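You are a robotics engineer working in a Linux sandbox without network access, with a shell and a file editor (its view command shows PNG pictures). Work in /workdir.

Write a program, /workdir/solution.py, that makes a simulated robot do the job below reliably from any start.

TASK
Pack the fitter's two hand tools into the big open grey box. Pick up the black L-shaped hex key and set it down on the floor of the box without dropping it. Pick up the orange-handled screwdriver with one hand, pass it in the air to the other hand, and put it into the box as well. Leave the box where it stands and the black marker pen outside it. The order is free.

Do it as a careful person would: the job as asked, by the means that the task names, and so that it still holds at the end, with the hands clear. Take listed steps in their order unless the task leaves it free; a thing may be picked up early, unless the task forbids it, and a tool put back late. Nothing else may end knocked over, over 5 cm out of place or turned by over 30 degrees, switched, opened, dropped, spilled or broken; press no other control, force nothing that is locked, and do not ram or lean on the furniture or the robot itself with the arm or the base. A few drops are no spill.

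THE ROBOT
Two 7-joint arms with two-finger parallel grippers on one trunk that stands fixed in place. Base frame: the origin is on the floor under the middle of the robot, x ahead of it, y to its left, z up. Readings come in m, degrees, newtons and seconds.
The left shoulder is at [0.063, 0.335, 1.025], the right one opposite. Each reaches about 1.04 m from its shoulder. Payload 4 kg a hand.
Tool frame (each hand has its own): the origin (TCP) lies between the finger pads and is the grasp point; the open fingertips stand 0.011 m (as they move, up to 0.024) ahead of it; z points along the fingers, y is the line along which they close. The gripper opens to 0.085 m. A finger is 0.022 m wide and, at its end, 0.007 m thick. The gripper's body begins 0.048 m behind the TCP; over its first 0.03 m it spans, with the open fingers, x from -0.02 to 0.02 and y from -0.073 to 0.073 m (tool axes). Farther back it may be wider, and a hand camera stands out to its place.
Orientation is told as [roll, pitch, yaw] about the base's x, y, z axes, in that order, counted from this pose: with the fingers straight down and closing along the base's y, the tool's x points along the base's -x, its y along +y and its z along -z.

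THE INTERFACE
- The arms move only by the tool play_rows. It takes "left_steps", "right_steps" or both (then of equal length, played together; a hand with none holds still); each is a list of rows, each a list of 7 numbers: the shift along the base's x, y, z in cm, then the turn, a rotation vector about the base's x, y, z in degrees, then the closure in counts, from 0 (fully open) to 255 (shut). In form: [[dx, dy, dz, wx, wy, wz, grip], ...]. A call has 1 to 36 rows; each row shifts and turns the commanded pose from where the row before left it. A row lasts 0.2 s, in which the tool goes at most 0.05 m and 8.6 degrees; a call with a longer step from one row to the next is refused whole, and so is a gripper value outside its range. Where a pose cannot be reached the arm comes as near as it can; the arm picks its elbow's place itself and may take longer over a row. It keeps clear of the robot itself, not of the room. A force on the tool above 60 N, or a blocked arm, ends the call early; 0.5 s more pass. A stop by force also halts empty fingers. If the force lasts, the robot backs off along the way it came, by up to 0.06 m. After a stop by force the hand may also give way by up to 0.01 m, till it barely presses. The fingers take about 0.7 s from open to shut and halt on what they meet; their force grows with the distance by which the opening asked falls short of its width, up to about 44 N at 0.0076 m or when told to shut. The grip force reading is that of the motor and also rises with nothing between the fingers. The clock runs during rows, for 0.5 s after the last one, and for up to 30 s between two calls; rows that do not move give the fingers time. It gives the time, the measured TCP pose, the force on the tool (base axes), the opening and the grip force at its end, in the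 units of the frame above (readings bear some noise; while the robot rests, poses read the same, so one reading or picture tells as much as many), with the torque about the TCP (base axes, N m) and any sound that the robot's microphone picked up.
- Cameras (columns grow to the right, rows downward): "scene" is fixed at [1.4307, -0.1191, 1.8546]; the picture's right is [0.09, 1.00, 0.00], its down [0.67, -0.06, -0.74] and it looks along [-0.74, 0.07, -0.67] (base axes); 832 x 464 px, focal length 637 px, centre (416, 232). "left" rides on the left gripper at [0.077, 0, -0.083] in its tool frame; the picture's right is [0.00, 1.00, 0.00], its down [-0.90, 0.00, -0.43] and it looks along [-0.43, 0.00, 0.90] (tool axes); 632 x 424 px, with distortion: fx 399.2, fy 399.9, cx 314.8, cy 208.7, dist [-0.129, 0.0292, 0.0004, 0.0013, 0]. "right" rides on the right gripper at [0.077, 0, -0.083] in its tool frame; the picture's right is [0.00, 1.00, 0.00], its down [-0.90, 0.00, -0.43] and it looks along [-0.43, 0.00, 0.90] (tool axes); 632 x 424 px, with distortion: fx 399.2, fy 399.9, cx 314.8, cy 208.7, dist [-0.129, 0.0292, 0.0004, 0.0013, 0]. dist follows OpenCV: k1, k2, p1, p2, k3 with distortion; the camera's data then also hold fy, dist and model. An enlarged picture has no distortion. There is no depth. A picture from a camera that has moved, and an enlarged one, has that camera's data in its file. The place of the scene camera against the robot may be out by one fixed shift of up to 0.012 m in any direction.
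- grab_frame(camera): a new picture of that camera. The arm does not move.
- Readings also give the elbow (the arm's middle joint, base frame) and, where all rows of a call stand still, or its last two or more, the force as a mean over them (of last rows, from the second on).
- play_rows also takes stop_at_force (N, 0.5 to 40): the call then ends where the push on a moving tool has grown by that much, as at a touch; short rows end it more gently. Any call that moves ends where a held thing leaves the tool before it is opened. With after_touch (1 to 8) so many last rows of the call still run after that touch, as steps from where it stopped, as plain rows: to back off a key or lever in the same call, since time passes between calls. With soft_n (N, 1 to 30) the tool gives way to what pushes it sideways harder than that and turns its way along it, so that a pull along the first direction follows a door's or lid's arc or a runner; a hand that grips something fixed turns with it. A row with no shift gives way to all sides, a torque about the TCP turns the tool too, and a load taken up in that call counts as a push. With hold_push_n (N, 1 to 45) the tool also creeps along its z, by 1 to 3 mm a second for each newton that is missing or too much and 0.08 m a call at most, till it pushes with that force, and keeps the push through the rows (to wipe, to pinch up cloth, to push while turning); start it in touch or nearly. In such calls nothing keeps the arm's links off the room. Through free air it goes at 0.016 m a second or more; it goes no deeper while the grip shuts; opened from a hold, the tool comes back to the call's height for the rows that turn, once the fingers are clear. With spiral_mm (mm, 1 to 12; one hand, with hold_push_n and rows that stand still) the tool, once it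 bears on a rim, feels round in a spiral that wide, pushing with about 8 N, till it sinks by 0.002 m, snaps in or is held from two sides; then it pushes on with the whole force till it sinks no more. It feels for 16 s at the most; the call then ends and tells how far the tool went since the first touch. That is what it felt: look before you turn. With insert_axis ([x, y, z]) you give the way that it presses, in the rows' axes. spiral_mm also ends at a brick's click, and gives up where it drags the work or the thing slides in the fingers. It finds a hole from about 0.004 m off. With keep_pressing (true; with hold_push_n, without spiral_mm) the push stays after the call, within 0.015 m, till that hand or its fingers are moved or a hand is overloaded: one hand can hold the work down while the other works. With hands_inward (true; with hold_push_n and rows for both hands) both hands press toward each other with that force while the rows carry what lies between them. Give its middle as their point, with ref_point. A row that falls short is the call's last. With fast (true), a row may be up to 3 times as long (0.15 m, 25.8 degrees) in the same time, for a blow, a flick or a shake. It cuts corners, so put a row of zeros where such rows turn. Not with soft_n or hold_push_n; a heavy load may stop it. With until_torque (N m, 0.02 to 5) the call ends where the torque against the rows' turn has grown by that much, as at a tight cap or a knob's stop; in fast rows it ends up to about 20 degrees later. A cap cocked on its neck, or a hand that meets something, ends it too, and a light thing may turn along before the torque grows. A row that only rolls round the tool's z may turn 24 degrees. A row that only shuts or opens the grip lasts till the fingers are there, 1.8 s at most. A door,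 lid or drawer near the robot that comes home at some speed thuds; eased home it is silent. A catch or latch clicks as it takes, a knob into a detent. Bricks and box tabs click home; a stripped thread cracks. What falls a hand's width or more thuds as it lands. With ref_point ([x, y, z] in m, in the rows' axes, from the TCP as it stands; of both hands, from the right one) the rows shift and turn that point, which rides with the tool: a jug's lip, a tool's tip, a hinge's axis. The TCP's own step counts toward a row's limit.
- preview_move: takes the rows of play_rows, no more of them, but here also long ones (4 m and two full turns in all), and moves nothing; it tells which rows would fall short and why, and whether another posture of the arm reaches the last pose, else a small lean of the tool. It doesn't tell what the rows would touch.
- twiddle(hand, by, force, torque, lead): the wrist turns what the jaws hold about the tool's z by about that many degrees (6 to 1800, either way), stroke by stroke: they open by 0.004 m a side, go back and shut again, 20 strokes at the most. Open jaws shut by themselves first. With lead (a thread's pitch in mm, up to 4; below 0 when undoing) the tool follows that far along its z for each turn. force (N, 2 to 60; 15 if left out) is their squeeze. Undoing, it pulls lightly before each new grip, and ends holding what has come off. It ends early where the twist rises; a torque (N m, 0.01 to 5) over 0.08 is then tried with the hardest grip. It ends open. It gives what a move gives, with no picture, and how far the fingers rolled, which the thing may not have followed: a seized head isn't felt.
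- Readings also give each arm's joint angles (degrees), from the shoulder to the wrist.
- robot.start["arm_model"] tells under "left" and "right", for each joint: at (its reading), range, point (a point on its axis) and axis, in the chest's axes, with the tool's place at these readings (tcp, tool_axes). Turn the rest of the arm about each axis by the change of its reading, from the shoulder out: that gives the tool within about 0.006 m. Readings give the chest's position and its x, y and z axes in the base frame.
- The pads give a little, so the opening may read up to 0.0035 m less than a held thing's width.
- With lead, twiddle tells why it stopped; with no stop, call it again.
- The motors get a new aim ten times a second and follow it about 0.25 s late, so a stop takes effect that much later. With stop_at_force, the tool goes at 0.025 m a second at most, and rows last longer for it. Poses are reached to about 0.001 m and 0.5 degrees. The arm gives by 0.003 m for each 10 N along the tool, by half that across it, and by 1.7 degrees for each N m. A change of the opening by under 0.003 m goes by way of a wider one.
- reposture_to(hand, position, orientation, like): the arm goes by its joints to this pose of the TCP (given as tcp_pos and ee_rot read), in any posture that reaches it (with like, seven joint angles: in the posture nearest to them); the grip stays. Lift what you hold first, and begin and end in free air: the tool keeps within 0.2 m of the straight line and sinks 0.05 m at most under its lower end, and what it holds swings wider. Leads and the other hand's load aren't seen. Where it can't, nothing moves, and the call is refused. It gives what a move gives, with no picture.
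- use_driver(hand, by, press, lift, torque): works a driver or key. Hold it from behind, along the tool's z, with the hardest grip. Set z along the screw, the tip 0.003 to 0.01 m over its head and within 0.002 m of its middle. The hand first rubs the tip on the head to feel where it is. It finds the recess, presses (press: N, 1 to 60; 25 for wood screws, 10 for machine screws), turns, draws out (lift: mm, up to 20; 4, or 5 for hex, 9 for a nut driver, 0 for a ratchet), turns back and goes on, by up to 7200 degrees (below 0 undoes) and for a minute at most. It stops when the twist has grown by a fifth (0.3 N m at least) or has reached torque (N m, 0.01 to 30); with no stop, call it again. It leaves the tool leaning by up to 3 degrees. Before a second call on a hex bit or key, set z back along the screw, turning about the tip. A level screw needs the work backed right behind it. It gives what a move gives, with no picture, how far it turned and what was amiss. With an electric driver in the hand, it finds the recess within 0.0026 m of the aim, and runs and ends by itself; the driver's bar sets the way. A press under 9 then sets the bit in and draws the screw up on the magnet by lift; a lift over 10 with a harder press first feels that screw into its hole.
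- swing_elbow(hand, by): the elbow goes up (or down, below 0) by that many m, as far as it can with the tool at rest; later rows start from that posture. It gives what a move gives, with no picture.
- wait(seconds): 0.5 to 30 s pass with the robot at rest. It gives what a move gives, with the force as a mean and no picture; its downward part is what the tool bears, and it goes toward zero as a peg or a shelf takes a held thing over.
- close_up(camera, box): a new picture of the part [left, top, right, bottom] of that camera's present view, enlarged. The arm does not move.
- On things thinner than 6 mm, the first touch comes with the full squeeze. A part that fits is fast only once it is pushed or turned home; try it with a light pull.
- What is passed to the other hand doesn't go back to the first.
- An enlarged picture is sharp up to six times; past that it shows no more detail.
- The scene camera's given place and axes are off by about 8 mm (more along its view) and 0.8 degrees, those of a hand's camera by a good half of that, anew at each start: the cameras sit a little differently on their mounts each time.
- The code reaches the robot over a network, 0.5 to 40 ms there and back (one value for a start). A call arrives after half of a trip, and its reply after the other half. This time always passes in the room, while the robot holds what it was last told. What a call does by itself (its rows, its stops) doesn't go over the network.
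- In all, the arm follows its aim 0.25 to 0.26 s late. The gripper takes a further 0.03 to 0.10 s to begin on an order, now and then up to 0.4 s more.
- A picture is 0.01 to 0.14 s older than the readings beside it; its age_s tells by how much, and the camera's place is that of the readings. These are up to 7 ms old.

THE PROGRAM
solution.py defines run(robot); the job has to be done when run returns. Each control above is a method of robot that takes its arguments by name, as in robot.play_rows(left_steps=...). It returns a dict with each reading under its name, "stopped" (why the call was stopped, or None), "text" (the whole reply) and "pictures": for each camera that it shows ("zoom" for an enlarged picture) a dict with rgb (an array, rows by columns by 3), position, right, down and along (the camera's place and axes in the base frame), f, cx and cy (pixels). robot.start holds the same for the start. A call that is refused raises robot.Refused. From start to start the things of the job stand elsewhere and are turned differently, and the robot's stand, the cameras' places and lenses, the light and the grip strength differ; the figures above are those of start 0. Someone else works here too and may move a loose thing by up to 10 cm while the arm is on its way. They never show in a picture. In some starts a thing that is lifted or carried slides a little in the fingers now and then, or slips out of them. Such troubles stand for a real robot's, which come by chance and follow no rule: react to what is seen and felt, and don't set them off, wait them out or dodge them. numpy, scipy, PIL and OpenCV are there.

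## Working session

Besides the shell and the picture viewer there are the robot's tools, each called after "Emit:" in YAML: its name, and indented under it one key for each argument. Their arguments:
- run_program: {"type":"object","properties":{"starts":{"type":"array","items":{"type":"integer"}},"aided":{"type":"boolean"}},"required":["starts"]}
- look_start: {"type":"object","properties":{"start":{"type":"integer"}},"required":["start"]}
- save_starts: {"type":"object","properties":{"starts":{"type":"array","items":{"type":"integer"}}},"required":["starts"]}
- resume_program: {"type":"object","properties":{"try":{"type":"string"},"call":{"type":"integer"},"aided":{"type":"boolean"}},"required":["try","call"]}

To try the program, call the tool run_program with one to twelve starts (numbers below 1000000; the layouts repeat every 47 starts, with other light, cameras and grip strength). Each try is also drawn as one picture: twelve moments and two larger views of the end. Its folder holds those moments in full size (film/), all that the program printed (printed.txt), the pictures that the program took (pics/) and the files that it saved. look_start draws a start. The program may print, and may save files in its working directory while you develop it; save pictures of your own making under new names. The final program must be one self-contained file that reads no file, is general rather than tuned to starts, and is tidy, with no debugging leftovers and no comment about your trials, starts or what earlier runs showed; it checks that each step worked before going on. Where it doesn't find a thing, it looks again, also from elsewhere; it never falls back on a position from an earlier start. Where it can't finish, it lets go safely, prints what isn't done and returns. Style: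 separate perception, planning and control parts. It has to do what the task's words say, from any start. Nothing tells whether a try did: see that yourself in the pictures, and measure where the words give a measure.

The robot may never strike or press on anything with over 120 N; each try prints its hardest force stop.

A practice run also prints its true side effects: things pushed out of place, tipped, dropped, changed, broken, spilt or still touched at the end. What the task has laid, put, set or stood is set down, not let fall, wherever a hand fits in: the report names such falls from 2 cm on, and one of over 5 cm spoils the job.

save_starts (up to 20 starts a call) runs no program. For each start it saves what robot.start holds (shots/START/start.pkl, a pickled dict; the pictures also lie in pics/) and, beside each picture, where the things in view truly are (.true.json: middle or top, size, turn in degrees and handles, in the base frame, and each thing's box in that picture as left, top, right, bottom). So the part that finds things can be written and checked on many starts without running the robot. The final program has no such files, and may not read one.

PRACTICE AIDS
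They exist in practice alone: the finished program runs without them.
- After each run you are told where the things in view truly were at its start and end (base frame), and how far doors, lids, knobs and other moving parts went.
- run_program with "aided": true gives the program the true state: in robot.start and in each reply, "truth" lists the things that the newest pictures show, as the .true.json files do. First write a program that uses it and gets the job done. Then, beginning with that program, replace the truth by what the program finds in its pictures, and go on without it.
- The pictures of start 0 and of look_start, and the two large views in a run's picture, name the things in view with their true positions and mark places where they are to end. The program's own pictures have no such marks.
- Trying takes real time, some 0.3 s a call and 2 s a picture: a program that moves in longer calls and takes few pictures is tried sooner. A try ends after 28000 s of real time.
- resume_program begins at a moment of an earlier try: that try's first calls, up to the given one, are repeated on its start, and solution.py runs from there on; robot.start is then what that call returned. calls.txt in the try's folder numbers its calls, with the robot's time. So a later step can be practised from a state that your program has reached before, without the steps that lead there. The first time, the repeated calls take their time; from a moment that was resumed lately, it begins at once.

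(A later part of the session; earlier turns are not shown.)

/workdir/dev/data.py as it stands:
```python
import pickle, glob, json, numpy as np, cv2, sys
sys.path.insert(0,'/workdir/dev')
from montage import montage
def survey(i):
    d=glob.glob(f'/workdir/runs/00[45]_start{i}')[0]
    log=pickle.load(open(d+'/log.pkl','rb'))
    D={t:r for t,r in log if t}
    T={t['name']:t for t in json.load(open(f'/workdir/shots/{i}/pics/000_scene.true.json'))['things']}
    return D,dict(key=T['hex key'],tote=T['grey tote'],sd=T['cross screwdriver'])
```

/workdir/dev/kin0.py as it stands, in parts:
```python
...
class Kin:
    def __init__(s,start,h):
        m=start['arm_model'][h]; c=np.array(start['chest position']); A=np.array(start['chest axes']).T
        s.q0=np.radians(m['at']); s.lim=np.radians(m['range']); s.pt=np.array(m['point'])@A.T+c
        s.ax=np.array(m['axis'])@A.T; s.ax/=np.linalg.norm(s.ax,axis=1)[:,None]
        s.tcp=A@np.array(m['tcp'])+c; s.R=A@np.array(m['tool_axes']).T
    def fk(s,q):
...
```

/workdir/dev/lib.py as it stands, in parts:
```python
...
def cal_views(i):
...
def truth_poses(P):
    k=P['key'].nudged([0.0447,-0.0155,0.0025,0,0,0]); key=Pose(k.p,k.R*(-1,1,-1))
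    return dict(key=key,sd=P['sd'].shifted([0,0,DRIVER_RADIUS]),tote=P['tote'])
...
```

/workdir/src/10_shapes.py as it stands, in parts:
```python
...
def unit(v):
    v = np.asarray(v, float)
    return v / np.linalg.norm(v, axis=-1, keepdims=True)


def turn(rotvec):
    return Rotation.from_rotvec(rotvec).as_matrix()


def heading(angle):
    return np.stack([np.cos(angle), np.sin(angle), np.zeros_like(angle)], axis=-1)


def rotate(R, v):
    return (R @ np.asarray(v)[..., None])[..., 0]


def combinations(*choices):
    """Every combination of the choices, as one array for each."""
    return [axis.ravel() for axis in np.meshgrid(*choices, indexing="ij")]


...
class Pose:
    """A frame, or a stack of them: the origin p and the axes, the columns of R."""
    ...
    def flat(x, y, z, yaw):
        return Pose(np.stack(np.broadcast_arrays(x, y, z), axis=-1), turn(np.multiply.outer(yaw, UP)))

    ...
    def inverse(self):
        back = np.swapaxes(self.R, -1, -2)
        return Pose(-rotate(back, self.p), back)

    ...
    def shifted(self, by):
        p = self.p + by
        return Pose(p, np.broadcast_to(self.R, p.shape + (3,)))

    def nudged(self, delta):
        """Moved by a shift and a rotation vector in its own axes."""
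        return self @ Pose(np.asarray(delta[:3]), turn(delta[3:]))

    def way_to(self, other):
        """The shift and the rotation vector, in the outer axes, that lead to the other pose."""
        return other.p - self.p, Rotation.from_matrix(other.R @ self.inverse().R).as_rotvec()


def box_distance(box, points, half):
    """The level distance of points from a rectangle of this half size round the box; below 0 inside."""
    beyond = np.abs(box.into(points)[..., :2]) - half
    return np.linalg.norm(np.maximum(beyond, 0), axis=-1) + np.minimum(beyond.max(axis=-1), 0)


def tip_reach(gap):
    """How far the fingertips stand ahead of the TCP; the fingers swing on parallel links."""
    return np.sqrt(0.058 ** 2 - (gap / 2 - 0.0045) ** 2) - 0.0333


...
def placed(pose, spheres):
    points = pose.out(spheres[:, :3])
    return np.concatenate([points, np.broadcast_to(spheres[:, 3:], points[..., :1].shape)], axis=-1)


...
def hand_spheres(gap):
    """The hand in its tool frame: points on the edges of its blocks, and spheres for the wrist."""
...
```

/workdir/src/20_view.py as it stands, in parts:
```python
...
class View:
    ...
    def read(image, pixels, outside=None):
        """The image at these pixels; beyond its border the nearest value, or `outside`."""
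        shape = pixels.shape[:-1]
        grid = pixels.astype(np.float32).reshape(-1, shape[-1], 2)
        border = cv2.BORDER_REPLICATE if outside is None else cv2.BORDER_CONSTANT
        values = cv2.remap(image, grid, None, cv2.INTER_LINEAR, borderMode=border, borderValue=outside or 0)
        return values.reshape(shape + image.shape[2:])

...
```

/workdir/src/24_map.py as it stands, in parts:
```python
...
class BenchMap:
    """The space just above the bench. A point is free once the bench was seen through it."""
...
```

View /workdir/dev/a.png

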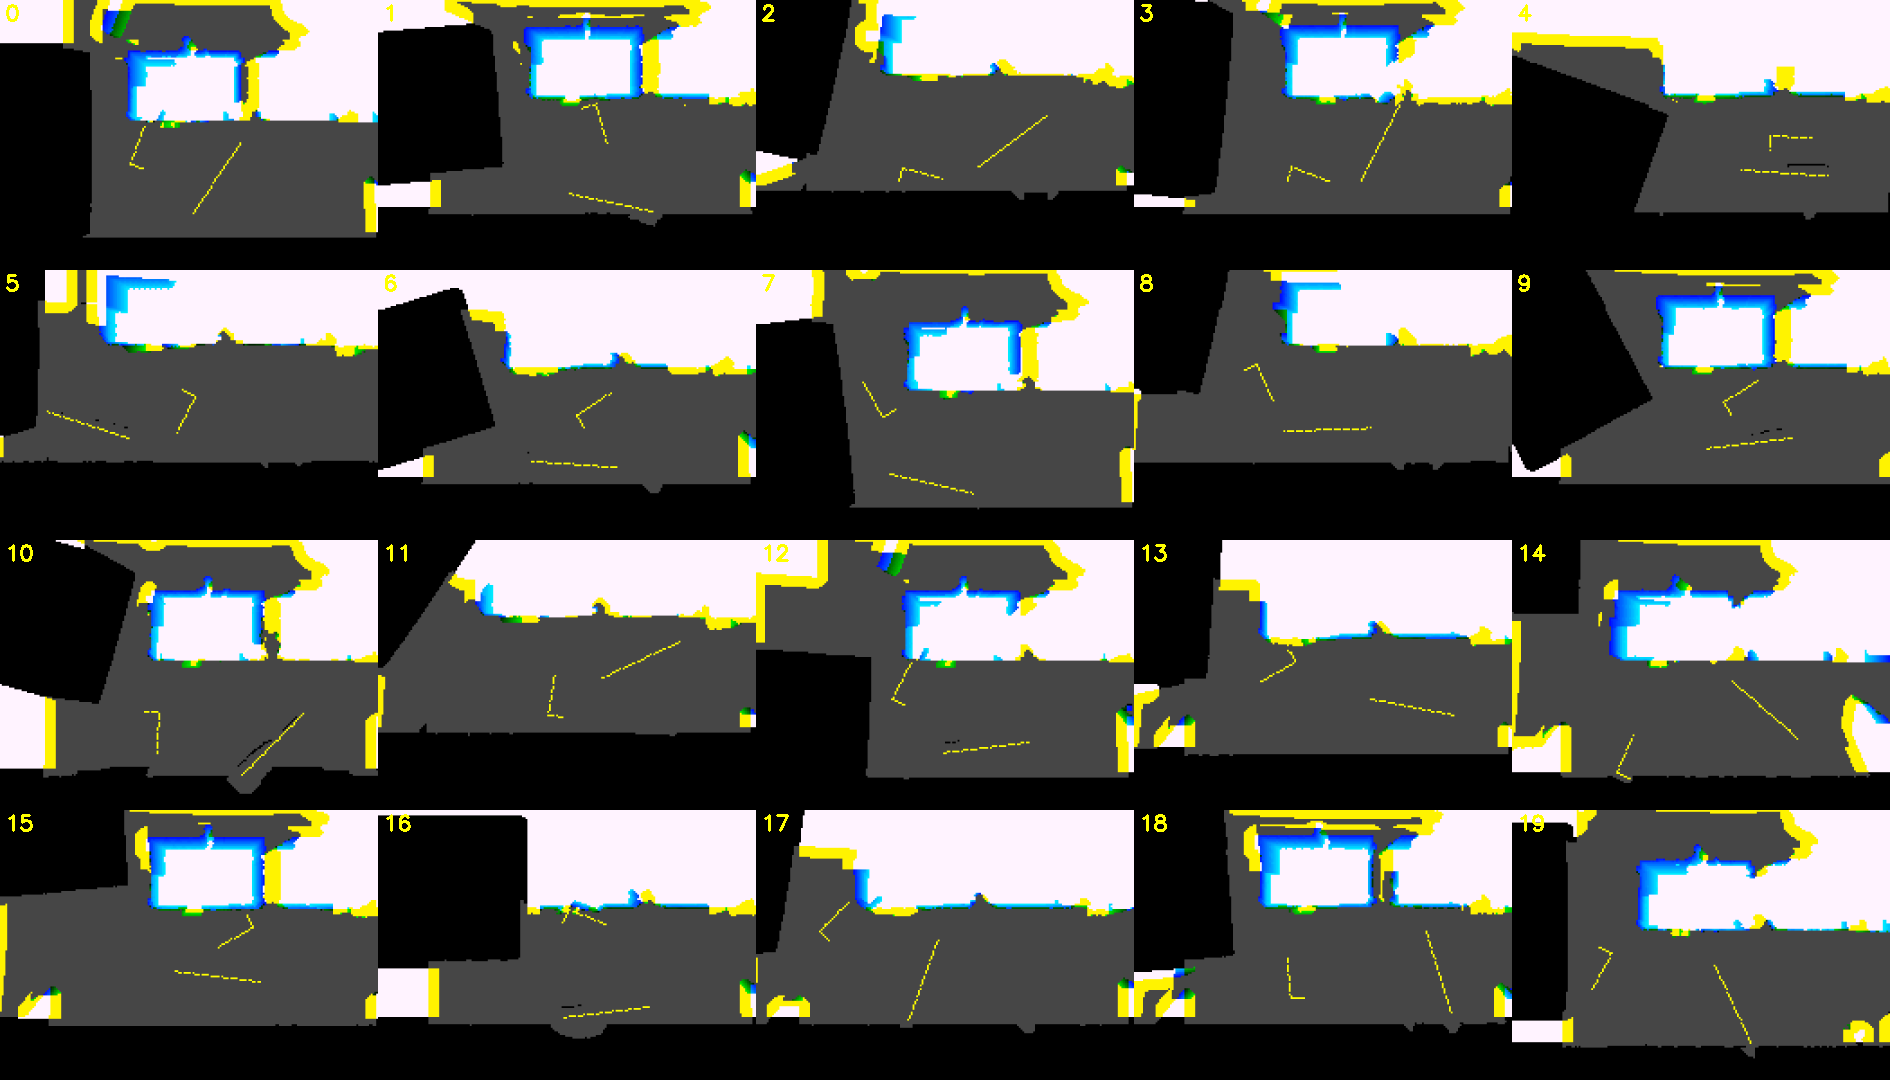

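```bash
cd /workdir; cat > src/30_plan.py <<'E'
# =====================================================================================
# Planning
# =====================================================================================

WRIST_TO_TCP = 0.3095
WRIST_REACH = 0.727
LEAST_ROOM = 0.003       # no plan passes closer to anything than this
TOUCH_CLEARANCE = 0.0005  # the shut fingertips end this far above the ground
STAND_OFF = 0.10         # a hand comes straight at a tool from this far away


class Setback(Exception):
    """A step didn't work. The job goes on from the state that the step left."""


class Arm:
    """The kinematics of one arm, for stacks of postures. Plans keep the elbow up."""

    def __init__(self, start, hand):
        model = start["arm_model"][hand]
        chest = Pose(np.array(start["chest position"]), np.transpose(start["chest axes"]))
        self.hand, self.at, self.limits = hand, np.radians(model["at"]), np.radians(model["range"])
        self.points, self.axes = chest.out(np.array(model["point"])), unit(model["axis"]) @ chest.R.T
        self.tool = chest @ Pose(np.array(model["tcp"]), np.transpose(model["tool_axes"]))
        self.shoulder = np.r_[self.points[0, :2], self.points[1, 2]]

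    def forward(self, q):
        """The tool's poses, and the points and axes of the joints."""
        link, points, axes = Pose.turned(UP, np.zeros(len(q))), [], []
        for point, axis, angle in zip(self.points, self.axes, (q - self.at).T):
            points.append(link.R @ point + link.p)
            axes.append(link.R @ axis)
            R = link.R @ turn(np.outer(angle, axis))
            link = Pose(points[-1] - R @ point, R)
        return link @ self.tool, np.stack(points, axis=1), np.stack(axes, axis=1)

    def links(self, q):
        """Spheres along the upper arm and the forearm."""
        points = self.forward(q)[1]
        centres = np.concatenate([np.linspace(points[:, a], points[:, a + 2], 12, axis=1) for a in (1, 3)], axis=1)
        return np.pad(centres, ((0, 0), (0, 0), (0, 1)), constant_values=0.05)

    def to_wrist(self, poses):
        return poses.p - WRIST_TO_TCP * poses.R[..., 2] - self.shoulder

    def reaches(self, poses):
        return np.linalg.norm(self.to_wrist(poses), axis=-1) < WRIST_REACH

    def rough_posture(self, poses):
        """The postures that would reach the poses if the links had no sideways offsets."""
        wrist = self.to_wrist(poses)
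        upper, fore = np.linalg.norm(np.diff(self.points[1::2], axis=0), axis=1)
        span = np.clip(np.linalg.norm(wrist, axis=1), 0.2, upper + fore - 0.005)
        bend = np.arccos((span ** 2 - upper ** 2 - fore ** 2) / (2 * upper * fore))
        q = np.zeros((len(wrist), 7))
        ahead = np.cross(self.axes[1], UP)
        q[:, 0] = self.at[0] + self.axes[0, 2] * (np.arctan2(wrist[:, 1], wrist[:, 0]) - np.arctan2(ahead[1], ahead[0]))
        q[:, 1] = np.arccos(unit(wrist)[:, 2]) - np.arctan2(fore * np.sin(bend), upper + fore * np.cos(bend))
        q[:, 3] = bend
        straight, _, axes = self.forward(q)
        fingers, forearm = poses.R[..., 2], straight.R[..., 2]
        q[:, 4] = angle_about(axes[:, 4], axes[:, 5], np.cross(forearm, fingers))
        q[:, 5] = np.arccos(np.clip(np.sum(forearm * fingers, axis=1), -1, 1))
        return q

    def solve(self, poses):
        """The postures for the poses and a cost for nearness to the limits, infinite past them."""
        q, moving = self.rough_posture(poses), [0, 1, 3, 4, 5]
        for _ in range(5):
            tool, points, axes = self.forward(q)
            miss = np.c_[poses.p - tool.p, poses.R[..., 2] - tool.R[..., 2]]
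            slopes = np.concatenate([np.cross(axes, tool.p[:, None] - points),
                                     np.cross(axes, tool.R[:, None, :, 2])], axis=2)[:, moving]
            normal = slopes @ np.swapaxes(slopes, 1, 2) + 1e-5 * np.eye(5)
            q[:, moving] += np.clip(np.linalg.solve(normal, slopes @ miss[..., None])[..., 0], -0.3, 0.3)
        q[:, 6] = angle_about(axes[:, 6], tool.R[..., 0], poses.R[..., 0])
        margin = np.degrees(np.minimum(q - self.limits[:, 0], self.limits[:, 1] - q)) - (4, 4, 4, 13, 4, 4, 6)
        strain = np.sum(np.clip(1 - margin / 20, 0, 1) ** 2, axis=1)
        return q, np.where((margin.min(axis=1) > 0) & (np.abs(miss).max(axis=1) < 0.001), strain, np.inf)


def angle_about(axis, start, end):
    """The angle from start, which is square to the axis, round that axis to end."""
    return np.arctan2(np.sum(np.cross(start, end) * axis, axis=-1), np.sum(start * end, axis=-1))


class Room:
    """All that an arm has to keep clear of, but for the ground."""

    def __init__(self, bench, box, obstacles=()):
        self.bench, self.box, self.obstacles = bench, box, list(obstacles)
        self.groups = []
        for spheres in self.obstacles:
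            sizes = np.round(spheres[:, 3], 2)
            self.groups += [(cKDTree(spheres[sizes == size, :3]), spheres[sizes == size, 3]) for size in set(sizes)]

    def including(self, *obstacles):
        return Room(self.bench, self.box, self.obstacles + list(obstacles))

    def gaps(self, spheres, far=0.05):
        """The gap between each sphere and the nearest thing; gaps wider than `far` aren't exact."""
        points, radii = spheres[..., :3], spheres[..., 3]
        above = points[..., 2] - BOX_RIM_Z
        if self.box is None:
            return above - radii
        wall = np.maximum(box_distance(self.box, points, BOX_RIM_OUT), -box_distance(self.box, points, BOX_FLOOR))
        gaps = np.where(above > 0, np.hypot(np.maximum(wall, 0), above), wall)
        gaps = np.minimum(gaps, self.bench.distance(points)) - radii
        for tree, sizes in self.groups:
            span = (far + sizes.max() + radii)[..., None]
            near = np.all((points > tree.mins - span) & (points < tree.maxes + span), axis=-1)
            distance, nearest = tree.query(points[near])
            gaps[near] = np.minimum(gaps[near], distance - sizes[nearest] - radii[near])
        return gaps

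    def clearance(self, arm, q, body):
        """The least gap in each posture, for the arm's links and the body that rides on its tool."""
        return self.gaps(np.concatenate([placed(arm.forward(q)[0], body), arm.links(q)], axis=1)).min(axis=1)

    def risk(self, points):
        """From 0 to 1, how badly placed a thing would be that fell from there."""
        aside = self.bench.distance(points * (1, 1, 0) + BENCH_Z * UP)
        risk = np.clip(1 - np.minimum(aside / 0.04, (points[..., 0] - self.bench.front) / 0.09), 0, 1)
        return risk * (box_distance(self.box, points, BOX_FLOOR) > 0)


def crowding(clearance, wanted):
    return np.where(clearance < LEAST_ROOM, np.inf, 4 * np.clip(1 - clearance / wanted, 0, 1) ** 2)


def cheapest(bounds, true_cost, patience=400):
    """The index with the lowest true cost, and that cost, given a lower bound for each."""
    best, lowest = None, np.inf
    for index in np.argsort(bounds)[:patience]:
        if not bounds[index] < lowest - 0.05:
            break
        cost = true_cost(index)
        if cost < lowest:
            best, lowest = index, cost
    return best, lowest


@dataclass
class Approach:
    """A straight way of a hand from an entry to a goal."""
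    hand: str
    posture: np.ndarray  # at the entry
    entry: Pose
    goal: Pose
    cost: float


class Approaches:
    """Many straight ways for one hand, each with a lower bound of its cost."""

    def __init__(self, arm, room, goals, backs, costs, body, wanted):
        self.arm, self.room, self.body, self.wanted = arm, room, body, wanted
        self.goals, self.backs, self.entries = goals, backs, goals.shifted(backs)
        self.costs = np.where(arm.reaches(goals) & arm.reaches(self.entries), costs, np.inf)
        self.bounds = np.full(len(costs), np.inf)
        self.postures = np.zeros((2, len(costs), 7))
        live = np.isfinite(self.costs)
        sample = np.r_[body[::19], body[body[:, 3] > 0.03]]
        self.bounds[live] = crowding(room.gaps(placed(goals[live], sample), wanted).min(axis=1), wanted)
        live = np.isfinite(self.bounds)
        for postures, poses in zip(self.postures, (self.entries, goals)) if live.any() else ():
            postures[live], strain = arm.solve(poses[live])
            self.costs[live] += strain / 2
        self.bounds += self.costs

    def cost(self, i):
        shares = np.linspace(0, 1, 2 + int(np.linalg.norm(self.backs[i]) / 0.02))
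        body = placed(self.goals[i].shifted(np.outer(shares, self.backs[i])), self.body)
        links = self.arm.links(self.postures[:, i])
        clearance = min(self.room.gaps(body, self.wanted).min(), self.room.gaps(links, self.wanted).min() - 0.01)
        return self.costs[i] + crowding(clearance, self.wanted)

    def take(self, i, cost):
        return Approach(self.arm.hand, self.postures[0, i], self.entries[i], self.goals[i], cost)


# ---------------------------------------------------------------- moving through free air

def eased(points, lengths):
    """Points, one a row, along a line of stretches that take so many rows; ends and bends are rounded."""
    marks = np.r_[0, np.cumsum(lengths + 1e-6)]
    times = np.linspace(0, marks[-1], int(marks[-1]) + 2)
    even = np.transpose([np.interp(times, marks, values) for values in np.transpose(points)])
    return ndimage.uniform_filter1d(np.pad(even, ((1, 1), (0, 0)), "edge"), 3, axis=0, mode="nearest")


def joint_path(arm, postures):
    """The postures, one a row, along straight lines in joint space."""
    fine = np.concatenate([np.linspace(a, b, 12) for a, b in zip(postures, postures[1:])])
    poses = arm.forward(fine)[0]
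    shift, rotvec = poses[:-1].way_to(poses[1:])
    return eased(fine, np.maximum(np.linalg.norm(shift, axis=1) / 0.035, np.linalg.norm(rotvec, axis=1) / 0.125))


def plan_route(arm, room, start, goal, body, load=None):
    """The tool's poses on a clear way between two postures. `load` is a held thing's middle."""
    ends = arm.forward(np.array([start, goal]))[0]
    detours = []
    for end in (ends[0], ends[1]):
        height, pull = combinations((0.95, 1.03, 1.09, 1.18, 1.28), (0, 0.1))
        inward = unit((arm.shoulder - end.p) * (1, 1, 0))
        q, strain = arm.solve(end.shifted(np.outer(height - end.p[2], UP) + np.outer(pull, inward)))
        detours.append([[]] + [[via] for via in q[np.isfinite(strain) & (height > end.p[2])]])
    paths = [joint_path(arm, [start, *up, *down, goal]) for up, down in product(*detours)]
    poses = [arm.forward(path)[0] for path in paths]
    steps = [np.linalg.norm(np.diff(way.p, axis=0, prepend=way.p[:1]), axis=1) for way in poses]
    efforts = [step.sum() + 0.005 * len(step) + (0 if load is None else 2 * step @ room.risk(way.out(load[None])[:, 0]))
               for way, step in zip(poses, steps)]

    def cost(i):
        above = (placed(poses[i], body) @ (0, 0, 1, -1)).min(axis=1) - BENCH_Z
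        clearance = np.minimum(room.clearance(arm, paths[i], body), above)
        gone = np.cumsum(steps[i])
        wanted = np.minimum(0.035, np.minimum(clearance[0] + 0.1 * gone, clearance[-1] + 0.1 * (gone[-1] - gone)))
        lack = np.max(wanted - clearance)
        return efforts[i] + 40 * lack if lack < 0.004 or clearance.min() > 0.012 else np.inf

    best, _ = cheapest(efforts, cost)
    if best is None:
        raise Setback(f"no clear way for the {arm.hand} arm")
    return poses[best]


def plan_pose(arm, room, now, poses, costs, body):
    """The posture for the best of these poses in free air."""
    q, strain = arm.solve(poses)
    costs = costs + strain + 0.1 * np.abs(q - now).max(axis=1)
    best, _ = cheapest(costs, lambda i: costs[i] + crowding(room.clearance(arm, q[i:i + 1], body)[0] - 0.015, 0.03))
    if best is None:
        raise Setback(f"no free place for the {arm.hand} hand")
    return q[best]


def plan_look(arm, room, now, target, distance, body, spin=0.0):
    """A posture whose camera looks at the target, as nearly from above as the arm can."""
    tilt, side, twist, nearer = combinations(np.radians(range(0, 50, 7)), np.radians((0, -50, 50)),
                                             np.radians(range(-180, 180, 45)), (1, 0.85))
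    outward = np.arctan2(*(target - arm.shoulder)[1::-1])
    along = unit(np.tan(tilt)[:, None] * heading(outward + side) - UP)
    down = unit(np.cross(along, heading(spin + twist + np.pi / 2)))
    camera = Pose(target - (distance * nearer)[:, None] * along, np.stack([np.cross(down, along), down, along], -1))
    costs = 3 * tilt + 0.1 * np.abs(side) + 0.7 * np.abs(twist) + 5 * (1 - nearer)
    return plan_pose(arm, room, now, camera @ Pose(CAMERA_IN_TOOL, CAMERA_AXES_IN_TOOL).inverse(), costs, body)


def resting_poses(arm):
    """Upright poses well above the bench on the arm's own side."""
    yaw = np.radians(np.arange(-180, 180, 30))
    return Pose.flat(0.42 + 0 * yaw, np.copysign(0.5, arm.shoulder[1]), 1.12, yaw) @ Pose(np.zeros(3), TOOL_DOWN)
E
cat > src/12_tools.py <<'E'

@dataclass(frozen=True)
class Spot:
    """A place where the fingers can take a tool: a point on a rod, in the tool's own frame."""
    point: tuple
    rod: tuple      # the rod's direction
    width: float
    opening: float  # the fingers' gap on the way there
    cost: float


@dataclass(frozen=True, eq=False)
class Shape:
    name: str
    spheres: np.ndarray
    middle: np.ndarray  # about its centre of mass
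    height: float       # of its axis when it lies
    spots: tuple
    rolls: tuple        # degrees by which a hand that picks it up may lean about the rod


KEY = Shape("hex key", KEY_SPHERES, np.array([0.034, 0.004, 0]), KEY_RADIUS,
            tuple(Spot((x, 0, 0), (1, 0, 0), 0.005, 0.020, cost)
                  for x, cost in ((0.036, 0), (0.024, 0.3), (0.052, 0.3), (0.068, 0.8), (0.081, 1.4)))
            + (Spot((0, 0.022, 0), (0, 1, 0), 0.005, 0.020, 1.0),), (0,))
DRIVER = Shape("screwdriver", DRIVER_SPHERES, np.array([-0.036, 0, 0]), DRIVER_RADIUS,
               (Spot((-0.016, 0, 0), (1, 0, 0), 0.025, 0.044, 0),
                Spot((-0.069, 0, 0), (1, 0, 0), 0.032, 0.052, 0.2),
                Spot((0.017, 0, 0), (1, 0, 0), 0.006, 0.024, 1.2),
                Spot((0.045, 0, 0), (1, 0, 0), 0.006, 0.024, 2.4)), (0, -10, 10, -20, 20, -32, 32))
E
cat > src/32_grasp.py <<'E'
# ---------------------------------------------------------------- picking, passing, putting down

@dataclass
class Grip:
    """How a hand holds a tool: at which spot, and the tool's pose in the hand's frame."""
    shape: Shape
    spot: Spot
    pose: Pose

    @property
    def spheres(self):
        return placed(self.pose, self.shape.spheres)

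    @property
    def body(self):
        return np.r_[hand_spheres(self.spot.width), self.spheres]


def grasps_at(shape, spot, lying, rolls):
    """The hand's poses on a spot of a tool that lies there, with the lowest fingertip on the ground.

    Returns the poses and their costs; these are infinite where the pads would catch too little.
    """
    flip, pitch, roll = combinations((1, -1), np.radians((0, -12, 12, -24, 24, -36, 36)), np.radians(rolls))
    rod = lying.R @ spot.rod
    upright = Pose.turned(UP, np.arctan2(flip * rod[1], flip * rod[0])).R @ TOOL_DOWN
    R = turn(np.outer(roll, rod)) @ upright @ turn(np.outer(pitch, (0, 1, 0)))
    sideways, downward = R[:, 2, 0], R[:, 2, 2]
    lowest = (R[:, 2] @ hand_spheres(spot.opening)[:, :3].T).min(axis=1)
    chord = np.minimum(shape.height / np.maximum(np.abs(sideways), 1e-6), 0.022)
    x = -np.sign(sideways) * (0.022 - chord) / 2
    z = (shape.height + lowest - sideways * x) / downward
    hands = Pose(lying.out(np.array(spot.point)) - rotate(R, np.c_[x, 0 * x, z]), R)
    bite = tip_reach(spot.opening) - z
    costs = spot.cost + 3 * pitch ** 2 + 6 * roll ** 2
    return hands, np.where(bite > 0.3 * shape.height, costs, np.inf)


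def grip_from(shape, spot, hand, lying):
    """The grip that a hand gets which has touched the ground at this pose, has risen and has shut."""
    pose = hand.shifted(rise_to_shut(spot) * UP).inverse() @ lying
    return Grip(shape, spot, upright_in_hand(pose) if shape is DRIVER else pose)


def rise_to_shut(spot):
    return tip_reach(spot.width) - tip_reach(spot.opening) + TOUCH_CLEARANCE


def upright_in_hand(pose):
    """The round screwdriver's pose in a hand, rolled so that its z points back toward the wrist."""
    axis = pose.R[:, 0]
    across = unit(np.cross(axis, UP))
    return Pose(pose.p, np.c_[axis, across, np.cross(axis, across)])


def plan_pick(arm, room, shape, lying, then):
    """The best way for this arm to take a tool. `then` gives the cost of going on with a grip.

    Returns the approach and the spot, or None.
    """
    best = None
    for spot in sorted(shape.spots, key=lambda spot: spot.cost):
        if best and best[0].cost < spot.cost + 0.05:
            break
        hands, costs = grasps_at(shape, spot, lying, shape.rolls)
        ways = Approaches(arm, room, hands, -STAND_OFF * hands.R[..., 2], costs, hand_spheres(spot.opening), 0.016)
        lowest = best[0].cost if best else np.inf

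        def cost(i):
            own = ways.cost(i)
            return own + then(arm.hand, grip_from(shape, spot, hands[i], lying)) if own < lowest else np.inf

        index, total = cheapest(ways.bounds, cost)
        if total < lowest:
            best = ways.take(index, total), spot
    return best


def plan_lift(arm, room, hand, grip):
    """The shift that takes a tool, just clear of the ground, up and away from things and edges."""
    slant, side = combinations((0, 0.25, 0.6, 1.1), np.radians(np.arange(0, 360, 45)))
    lifts = 0.07 * (UP + slant[:, None] * heading(side))
    bounds = 0.4 * slant + arm.solve(hand.shifted(lifts))[1]

    def cost(i):
        poses = hand.shifted(np.outer(np.linspace(0.15, 1, 7), lifts[i]))
        tight = np.clip(1 - room.gaps(placed(poses, grip.body), 0.015).min(axis=1) / 0.015, 0, None)
        middles = (poses @ grip.pose).out(grip.shape.middle[None])[:, 0]
        return bounds[i] + 4 * np.mean(tight ** 2) + room.risk(middles).mean()

    best, _ = cheapest(bounds, cost)
    return lifts[best or 0]


def plan_put(arm, room, grip, places, costs, ground, rise, wanted):
    """The best way to set a held tool down with its middle on one of the places, or None."""
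    yaw, tilt = combinations(np.radians(np.arange(0, 360, 15)), np.radians((0, -12, 12, -24, 24, -34, 34)))
    as_picked = Pose.turned((1, 0, 0), 0.0 if grip.pose.R[2, 2] < 0 else np.pi)
    tools = Pose.turned(UP, yaw) @ Pose.turned((1, 0, 0), tilt) @ as_picked
    hands = tools @ grip.pose.inverse()
    middles = tools.out(grip.shape.middle[None])[:, 0]
    lowest = (placed(hands, grip.body) @ (0, 0, 1, -1)).min(axis=1)
    fall = middles[:, 2] - lowest - grip.shape.height
    turn_costs = np.where(fall < 0.012, 80 * fall + 2 * tilt ** 2 + 2 * (1 + hands.R[:, 2, 2]), np.inf)
    hands = hands.shifted(np.c_[-middles[:, :2], ground - lowest])

    turned, place, slant = combinations(np.flatnonzero(np.isfinite(turn_costs)), range(len(places)), (0, 0.5, 1))
    keep = (slant == 0) | (hands.R[turned, 2, 2] > -0.99)
    turned, place, slant = turned[keep], place[keep], slant[keep]
    goals = hands[turned].shifted(places[place] * (1, 1, 0))
    lean = goals.R[..., 2] / goals.R[:, 2:, 2] - UP
    backs = rise * (UP + slant[:, None] * lean)
    totals = turn_costs[turned] + costs[place] + 0.05 * slant
    totals[~(arm.reaches(goals) & arm.reaches(goals.shifted(backs)))] = np.inf
    order, best = np.argsort(totals)[:np.isfinite(totals).sum()], None
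    for batch in np.split(order, range(600, len(order), 2400)):
        if not len(batch) or (best and best.cost < totals[batch[0]] + 0.3):
            break
        ways = Approaches(arm, room, goals[batch], backs[batch], totals[batch], grip.body, wanted)
        index, cost = cheapest(ways.bounds, ways.cost, 40)
        if index is not None and (best is None or cost < best.cost):
            best = ways.take(index, cost)
    return best


def plan_packing(arm, room, grip):
    """The best way to set a held tool down on the floor of the box, or None."""
    x, y = combinations(np.linspace(-0.125, 0.125, 11), np.linspace(-0.075, 0.075, 7))
    return plan_put(arm, room, grip, room.box.out(np.c_[x, y, 0 * x]), 30 * (x ** 2 + y ** 2),
                    BOX_FLOOR_Z, BOX_RIM_Z + 0.03 - BOX_FLOOR_Z, 0.04)


def plan_relay(arm, other, room, grip):
    """The best way to set a held tool down on the bench within the other arm's reach, or None."""
    x, y = combinations(room.bench.front + np.arange(0.07, 0.3, 0.03), np.arange(-0.3, 0.3, 0.03))
    places = np.c_[x, y, 0 * x]
    stretch = np.linalg.norm(places[:, :2] - other.shoulder[:2], axis=1)
    fit = (room.risk(places) < 0.3) & (box_distance(room.box, places, BOX_RIM_OUT) > 0.06) & (stretch < 0.82)
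    costs = 8 * np.maximum(stretch - 0.6, 0)
    return plan_put(arm, room, grip, places[fit], costs[fit], BENCH_Z, 0.07, 0.07) if fit.any() else None


def taking_grips(given):
    """The grips, best first and with their costs, that the second hand can get on the screwdriver."""
    lying, grips = Pose.flat(0, 0, 0, 0.0), []
    for spot in DRIVER.spots:
        if abs(spot.point[0] - given.spot.point[0]) > 0.05:
            hands, costs = grasps_at(DRIVER, spot, lying, (0,))
            grips += [(cost, grip_from(DRIVER, spot, hands[i], lying)) for i, cost in enumerate(costs)]
    return sorted(grips, key=lambda entry: entry[0])


def plan_meeting(giver, taker, room, given, taken):
    """Where the two hands meet in the air, a quarter turn apart round the screwdriver.

    Returns the giver's and the taker's approach, or None.
    """
    x, y, z, yaw, side, lean = combinations(
        room.bench.front + np.array([0.05, 0.11, 0.17]), np.arange(-0.3, 0.21, 0.06), (0.1, 0.15, 0.21, 0.27),
        np.radians(np.arange(0, 360, 20)), (1, -1), np.radians((45, 25, 65)))
    middles = np.c_[x, y, BENCH_Z + z]
    level = Pose.flat(*middles.T, yaw).nudged([*-DRIVER.middle, 0, 0, 0])
    giving = level @ Pose.turned((1, 0, 0), side * lean) @ given.pose.inverse()
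    taking = level @ Pose.turned((1, 0, 0), side * (lean - np.pi / 2)) @ taken.pose.inverse()
    apart = (giver.to_wrist(giving) + giver.shoulder - taker.to_wrist(taking) - taker.shoulder) @ unit(giver.shoulder - taker.shoulder)
    costs = 6 * z + 2 * room.risk(middles) + 2 * (lean - np.pi / 4) ** 2 + 3 * (0.44 - apart)
    costs += box_distance(room.box, middles, BOX_RIM_OUT) < 0.05
    costs[(apart < 0.15) | ~giver.reaches(giving) | ~taker.reaches(taking)] = np.inf
    pick = np.argsort(costs)[:2500]
    gives, takes = (Approaches(arm, room, poses[pick], -STAND_OFF * poses.R[pick, :, 2], costs[pick] / 2, body, 0.04)
                    for arm, poses, body in ((giver, giving, given.body), (taker, taking, hand_spheres(FULL_GAP))))

    def cost(i):
        own, far = (arm.links(ways.postures[1:, i])[0, :, :3] for arm, ways in ((giver, gives), (taker, takes)))
        return gives.cost(i) + takes.cost(i) + crowding(cKDTree(own).query(far)[0].min() - 0.13, 0.1)

    index, total = cheapest(gives.bounds + takes.bounds, cost)
    return None if index is None else (gives.take(index, total), takes.take(index, total))
E
cat > dev/t_plan.py <<'E'
exec(open('/workdir/dev/lib.py').read())
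import time
def load_map(i):
    M=BenchMap(); d=pickle.load(open(f'/workdir/dev/map{i}.pkl','rb')); d.pop('grid'); M.__dict__.update(d); return M
def lean(P): return np.degrees(np.arccos(-P.R[2,2]))
def desc(a): return 'none' if a is None else '%s c%.2f p%s lean%.0f q%s'%(a.hand[0],a.cost,a.goal.p.round(3),lean(a.goal),np.degrees(a.posture).round().astype(int))
if __name__=='__main__':
  print(len(hand_spheres(.02)))
  for i in map(int,sys.argv[1:]):
    D,_=survey(i); V,P=cal_views(i); T=truth_poses(P); M=load_map(i)
    A={h:Arm(D['start'],h) for h in HANDS}
    room=Room(M,T['tote'])
    print('==',i,T['tote'].p[:2],np.degrees(T['tote'].yaw).round())
    t=time.time(); best=None
    for h in HANDS:
        r=plan_pick(A[h],room.including(placed(T['sd'],DRIVER_SPHERES)),KEY,T['key'],lambda h,g:0)
        if r:
            g=grip_from(KEY,r[1],r[0].goal,T['key']); t=time.time(); p=plan_packing(A[h],room,g)
            print(' key',desc(r[0]),r[1].point,'->',desc(p),round(time.time()-t,1))
    r=plan_pick(A['right'],room,DRIVER,T['sd'],lambda h,g:0); print(' sd',desc(r[0]),r[1].point)
    g=grip_from(DRIVER,r[1],r[0].goal,T['sd'])
    for c,tk in taking_grips(g)[:2]:
        t=time.time(); p=plan_packing(A['left'],room,tk); t1=time.time(); m=plan_meeting(A['right'],A['left'],room,g,tk)
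        print('  put',desc(p),round(t1-t,1),round(time.time()-t1,1)); print('  meet',m and desc(m[0]),m and desc(m[1]))
E
python dev/t_plan.py 0 14 15 16
```

```text
702
== 0 [0.631 0.15 ] 0.0
 key l c0.13 p[ 0.617 -0.104  0.826] lean12 q[ 40  50   0  54   5  66 -22] (0.036, 0, 0) -> l c0.04 p[0.635 0.149 0.832] lean12 q[ 12  38   0  56 -11  81  64] 0.1
 key r c0.13 p[ 0.617 -0.104  0.826] lean12 q[ 28  37   0  77  11  58 127] (0.036, 0, 0) -> r c0.18 p[0.632 0.129 0.832] lean12 q[ 43  51   0  30   6  88 153] 0.1
 sd r c0.00 p[ 0.537 -0.274  0.822] lean0 q[  7  30   0  91   0  60 139] (-0.016, 0, 0)
  put l c0.06 p[0.599 0.141 0.83 ] lean0 q[ 19  38   0  55   0  88 146] 0.1 0.7
  meet r c0.57 p[ 0.512 -0.306  0.906] lean45 q[-31  37   0  84 -38  87  43] l c0.57 p[ 0.565 -0.294  0.906] lean45 q[ 33  48   0  63 -49  52  -8]
  put l c0.06 p[0.599 0.159 0.83 ] lean0 q[17 37  0 56  0 87 -2] 0.1 0.5
  meet r c0.87 p[ 0.552 -0.246  0.956] lean45 q[ -23   35    0   77  -41   89 -148] l c0.87 p[ 0.499 -0.234  0.956] lean45 q[ 32  33   0  81 -51  51  -3]
== 14 [0.939 0.25 ] 89.0
 key l c0.00 p[ 0.463 -0.049  0.824] leannan q[ 43  39   0  74   0  68 -19] (0.036, 0, 0) -> none 0.1
 key r c0.00 p[ 0.463 -0.049  0.824] lean0 q[ 35  31   0  88   0  61 121] (0.036, 0, 0) -> none 0.0
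 sd r c0.00 p[ 0.582 -0.351  0.822] lean0 q[-2 35  0 81  0 64 51] (-0.016, 0, 0)
  put none 0.1 0.6
  meet r c0.57 p[ 0.512 -0.126  0.906] lean45 q[-11  30   0  98 -47  71  35] l c0.57 p[ 0.565 -0.114  0.906] lean45 q[ 17  38   0  83 -53  57  13]
  put none 0.1 0.7
  meet r c0.87 p[ 0.552 -0.246  0.956] lean45 q[ -23   35    0   77  -41   89 -148] l c0.87 p[ 0.499 -0.234  0.956] lean45 q[ 32  33   0  81 -51  51  -3]
== 15 [0.968 0.081] 5.0
 key l c1.44 p[ 0.667 -0.329  0.826] lean36 q[ 42  59   0  46 -17  41  28] (0.036, 0, 0) -> l c4.31 p[0.931 0.078 0.833] lean38 q[ 11  52   0  37 -14  55  43] 0.2
 key r c0.51 p[ 0.662 -0.32   0.826] lean12 q[  8  41   0  71  12  64 -74] (0.052, 0, 0) -> none 0.0
 sd r c0.00 p[ 0.58  -0.266  0.822] lean0 q[ 7 35  0 81  0 64 76] (-0.016, 0, 0)
  put none 0.1 0.5
  meet r c0.57 p[ 0.56  -0.186  0.906] lean45 q[-16  37   0  85 -44  78  34] l c0.57 p[ 0.613 -0.174  0.906] lean45 q[ 21  46   0  67 -50  59   3]
  put none 0.0 0.6
  meet r c0.73 p[ 0.601 -0.119  0.906] lean45 q[  -6   54    0   51  -40   97 -152] l c0.73 p[ 0.547 -0.126  0.906] lean45 q[ 25  27   0 104 -67  33   9]
== 16 [0.766 0.085] 90.0
 sd r c0.00 p[ 0.496 -0.292  0.822] lean0 q[ 5 25  0 99  0 56 92] (-0.016, 0, 0)
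  put l c0.53 p[0.773 0.117 0.833] lean12 q[ 17  51   0  30   0  87 -92] 0.1 0.6
  meet r c0.96 p[ 0.564 -0.306  0.956] lean45 q[-28  40   0  68 -39  95  33] l c0.96 p[ 0.617 -0.294  0.956] lean45 q[ 31  53   0  43 -42  64 -19]
  put l c0.52 p[0.773 0.142 0.833] lean12 q[15 49  0 34  0 85 90] 0.1 0.5
  meet r c0.89 p[ 0.604 -0.246  0.956] lean45 q[ -21   42    0   65  -41   92 -153] l c0.89 p[ 0.551 -0.234  0.956] lean45 q[ 29  39   0  70 -48  56  -6]/workdir/dev/t_plan.py:5: RuntimeWarning: invalid value encountered in arccos
  def lean(P): return np.degrees(np.arccos(-P.R[2,2]))
```

```bash
cd /workdir; cat > dev/t_far.py <<'E'
__name__='x'; exec(open('/workdir/dev/t_plan.py').read())
for i in (14,15,8,11):
    D,_=survey(i); V,P=cal_views(i); T=truth_poses(P); M=load_map(i); arm=Arm(D['start'],'left'); room=Room(M,T['tote'])
    print('==',i,T['tote'].p[:2],np.degrees(T['tote'].yaw).round())
    body=hand_spheres(0.03)
    for L in (12,18,24,30,36,42,48):
        x,y,az,spin=combinations(np.linspace(-.16,.16,17),np.linspace(-.11,.11,12),np.radians([-45,-30,-15,0,15,30]),np.radians([0,90,180,270]))
        p=room.box.out(np.c_[x,y,0*x+0.035]); R=turn(np.outer(az,UP))@turn([0,-np.radians(L),0])@turn(np.outer(spin,UP))@TOOL_DOWN
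        G=Pose(p,R); k=arm.reaches(G); G=G[k]; spin=spin[k]; az=az[k]
        if not k.any(): continue
        q,s=arm.solve(G); k=np.isfinite(s); G=G[k]; q=q[k]; spin=spin[k]; az=az[k]
        if not k.any(): continue
        g=room.gaps(placed(G,body)); gl=room.gaps(arm.links(q)).min(axis=1); c=g.min(axis=1)
        o=[]
        for sp in (0,90,180):
            m=np.flatnonzero(np.isclose(spin,np.radians(sp)))
            if len(m): b=m[np.argmax(c[m])]; o.append('%d: c%.0f l%.0f %s az%.0f z%.2f'%(sp,c[b]*1000,gl[b]*1000,G.p[b,:2].round(2),np.degrees(az[b]),body[np.argmin(g[b]),2]))
        print(L,' | '.join(o))
E
python dev/t_far.py; python - <<'E'
import json
for i in range(20):
    T={t['name']:t for t in json.load(open(f'/workdir/shots/{i}/pics/000_scene.true.json'))['things']}
    t=T['grey tote']; print(i,t['centre'][:2],t['yaw'],end='; ')
E
```

```text
== 14 [0.939 0.25 ] 89.0
12 0: c-42 l108 [0.83 0.35] az30 z-0.14 | 90: c-42 l108 [0.83 0.35] az30 z-0.14 | 180: c-42 l108 [0.83 0.35] az30 z-0.14
18 0: c-23 l100 [0.87 0.33] az15 z-0.16 | 90: c-23 l100 [0.87 0.33] az15 z-0.16 | 180: c-23 l100 [0.87 0.33] az15 z-0.16
24 0: c-15 l88 [0.89 0.25] az-30 z-0.17 | 90: c-15 l88 [0.89 0.25] az-30 z-0.17 | 180: c-15 l88 [0.89 0.25] az-30 z-0.17
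30 0: c-8 l73 [0.93 0.33] az15 z-0.14 | 90: c-2 l73 [0.93 0.37] az15 z-0.18 | 180: c-2 l73 [0.93 0.37] az15 z-0.18
36 0: c-8 l56 [0.95 0.31] az15 z-0.14 | 90: c-5 l56 [0.95 0.31] az15 z-0.21 | 180: c-5 l56 [0.95 0.31] az15 z-0.21
42 0: c-9 l108 [0.83 0.13] az0 z-0.03 | 90: c-0 l35 [0.99 0.29] az0 z-0.22 | 180: c-0 l35 [0.99 0.29] az0 z-0.22
48 0: c-9 l101 [0.83 0.09] az0 z-0.03 | 90: c-9 l89 [0.83 0.11] az-15 z-0.09 | 180: c-9 l88 [0.83 0.09] az-30 z-0.06
== 15 [0.968 0.081] 5.0
12 0: c-27 l108 [0.82 0.18] az15 z-0.16 | 90: c-25 l108 [0.82 0.16] az-15 z-0.16 | 180: c-25 l108 [0.82 0.16] az-15 z-0.16
18 0: c-16 l99 [0.84 0.14] az-30 z-0.16 | 90: c-16 l99 [0.84 0.14] az-30 z-0.16 | 180: c-16 l99 [0.84 0.14] az-30 z-0.16
24 0: c-9 l88 [0.88 0.14] az0 z-0.08 | 90: c-7 l88 [0.88 0.14] az0 z-0.16 | 180: c-7 l88 [0.88 0.14] az0 z-0.08
30 0: c-9 l74 [0.9  0.13] az0 z-0.14 | 90: c-6 l74 [0.9  0.17] az15 z-0.08 | 180: c-0 l73 [0.91 0.11] az-15 z-0.18
36 0: c-8 l56 [0.91 0.11] az-30 z-0.20 | 90: c1 l55 [0.94 0.15] az0 z-0.12 | 180: c-1 l55 [0.93 0.11] az-30 z-0.20
42 0: c0 l35 [0.96 0.13] az0 z-0.24 | 90: c6 l35 [0.97 0.11] az-15 z-0.24 | 180: c6 l35 [0.97 0.11] az-15 z-0.24
48 0: c-6 l12 [0.97 0.07] az-30 z-0.28 | 90: c-6 l12 [0.97 0.07] az-30 z-0.28 | 180: c-6 l12 [0.97 0.07] az-30 z-0.28
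== 8 [0.901 0.159] 168.0
12 0: c-8 l108 [0.79 0.19] az0 z-0.10 | 90: c20 l109 [0.82 0.19] az0 z-0.08 | 180: c23 l110 [0.82 0.17] az-15 z-0.12
18 0: c-8 l102 [0.85 0.22] az15 z-0.16 | 90: c38 l102 [0.85 0.22] az15 z-0.17 | 180: c38 l101 [0.84 0.14] az-45 z-0.12
24 0: c16 l91 [0.88 0.15] az0 z-0.17 | 90: c52 l91 [0.89 0.19] az0 z-0.20 | 180: c54 l90 [0.88 0.15] az-30 z-0.20
30 0: c26 l76 [0.9  0.17] az15 z-0.17 | 90: c48 l77 [0.91 0.19] az0 z-0.22 | 180: c57 l76 [0.9  0.17] az15 z-0.22
36 0: c52 l60 [0.94 0.16] az0 z-0.28 | 90: c49 l61 [0.93 0.2 ] az15 z-0.28 | 180: c52 l60 [0.94 0.16] az0 z-0.28
42 0: c40 l41 [0.95 0.12] az-30 z-0.28 | 90: c40 l40 [0.96 0.14] az-30 z-0.28 | 180: c40 l41 [0.95 0.12] az-30 z-0.28
48 0: c25 l20 [0.97 0.09] az-30 z-0.30 | 90: c25 l19 [0.98 0.13] az-30 z-0.30 | 180: c25 l20 [0.97 0.09] az-30 z-0.30
== 11 [0.915 0.204] -33.0
12 0: c-8 l111 [0.83 0.25] az15 z-0.08 | 90: c13 l111 [0.83 0.25] az15 z-0.16 | 180: c27 l110 [0.83 0.22] az0 z-0.12
18 0: c11 l102 [0.85 0.18] az-30 z-0.12 | 90: c26 l101 [0.86 0.27] az15 z-0.12 | 180: c44 l102 [0.86 0.23] az15 z-0.12
24 0: c21 l90 [0.88 0.19] az-30 z-0.17 | 90: c37 l91 [0.9  0.25] az0 z-0.17 | 180: c50 l93 [0.89 0.23] az15 z-0.20
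30 0: c29 l76 [0.9  0.18] az-30 z-0.17 | 90: c44 l77 [0.93 0.26] az0 z-0.21 | 180: c53 l79 [0.92 0.21] az0 z-0.20
36 0: c38 l57 [0.94 0.2 ] az-30 z-0.17 | 90: c43 l61 [0.96 0.24] az0 z-0.17 | 180: c55 l60 [0.95 0.19] az-15 z-0.28
42 0: c40 l43 [0.98 0.22] az0 z-0.28 | 90: c37 l43 [0.98 0.22] az0 z-0.17 | 180: c40 l43 [0.98 0.22] az0 z-0.28
48 0: c28 l23 [0.99 0.21] az0 z-0.30 | 90: c28 l23 [0.99 0.21] az0 z-0.30 | 180: c28 l23 [0.99 0.21] az0 z-0.30
0 [0.631, 0.15] 0.0; 1 [0.712, 0.133] -85.0; 2 [0.832, 0.169] -12.0; 3 [0.734, 0.148] 174.0; 4 [0.619, 0.091] 70.0; 5 [0.8, 0.27] 0.0; 6 [0.687, 0.174] -73.0; 7 [0.61, 0.153] 7.0; 8 [0.901, 0.159] 168.0; 9 [0.768, 0.113] -152.0; 10 [0.785, 0.13] 74.0; 11 [0.915, 0.204] -33.0; 12 [0.547, 0.149] -93.0; 13 [0.848, 0.178] -3.0; 14 [0.939, 0.25] 89.0; 15 [0.968, 0.081] 5.0; 16 [0.766, 0.085] 90.0; 17 [0.854, 0.275] -8.0; 18 [0.812, 0.144] -175.0; 19 [0.7, 0.231] 0.0; 
```

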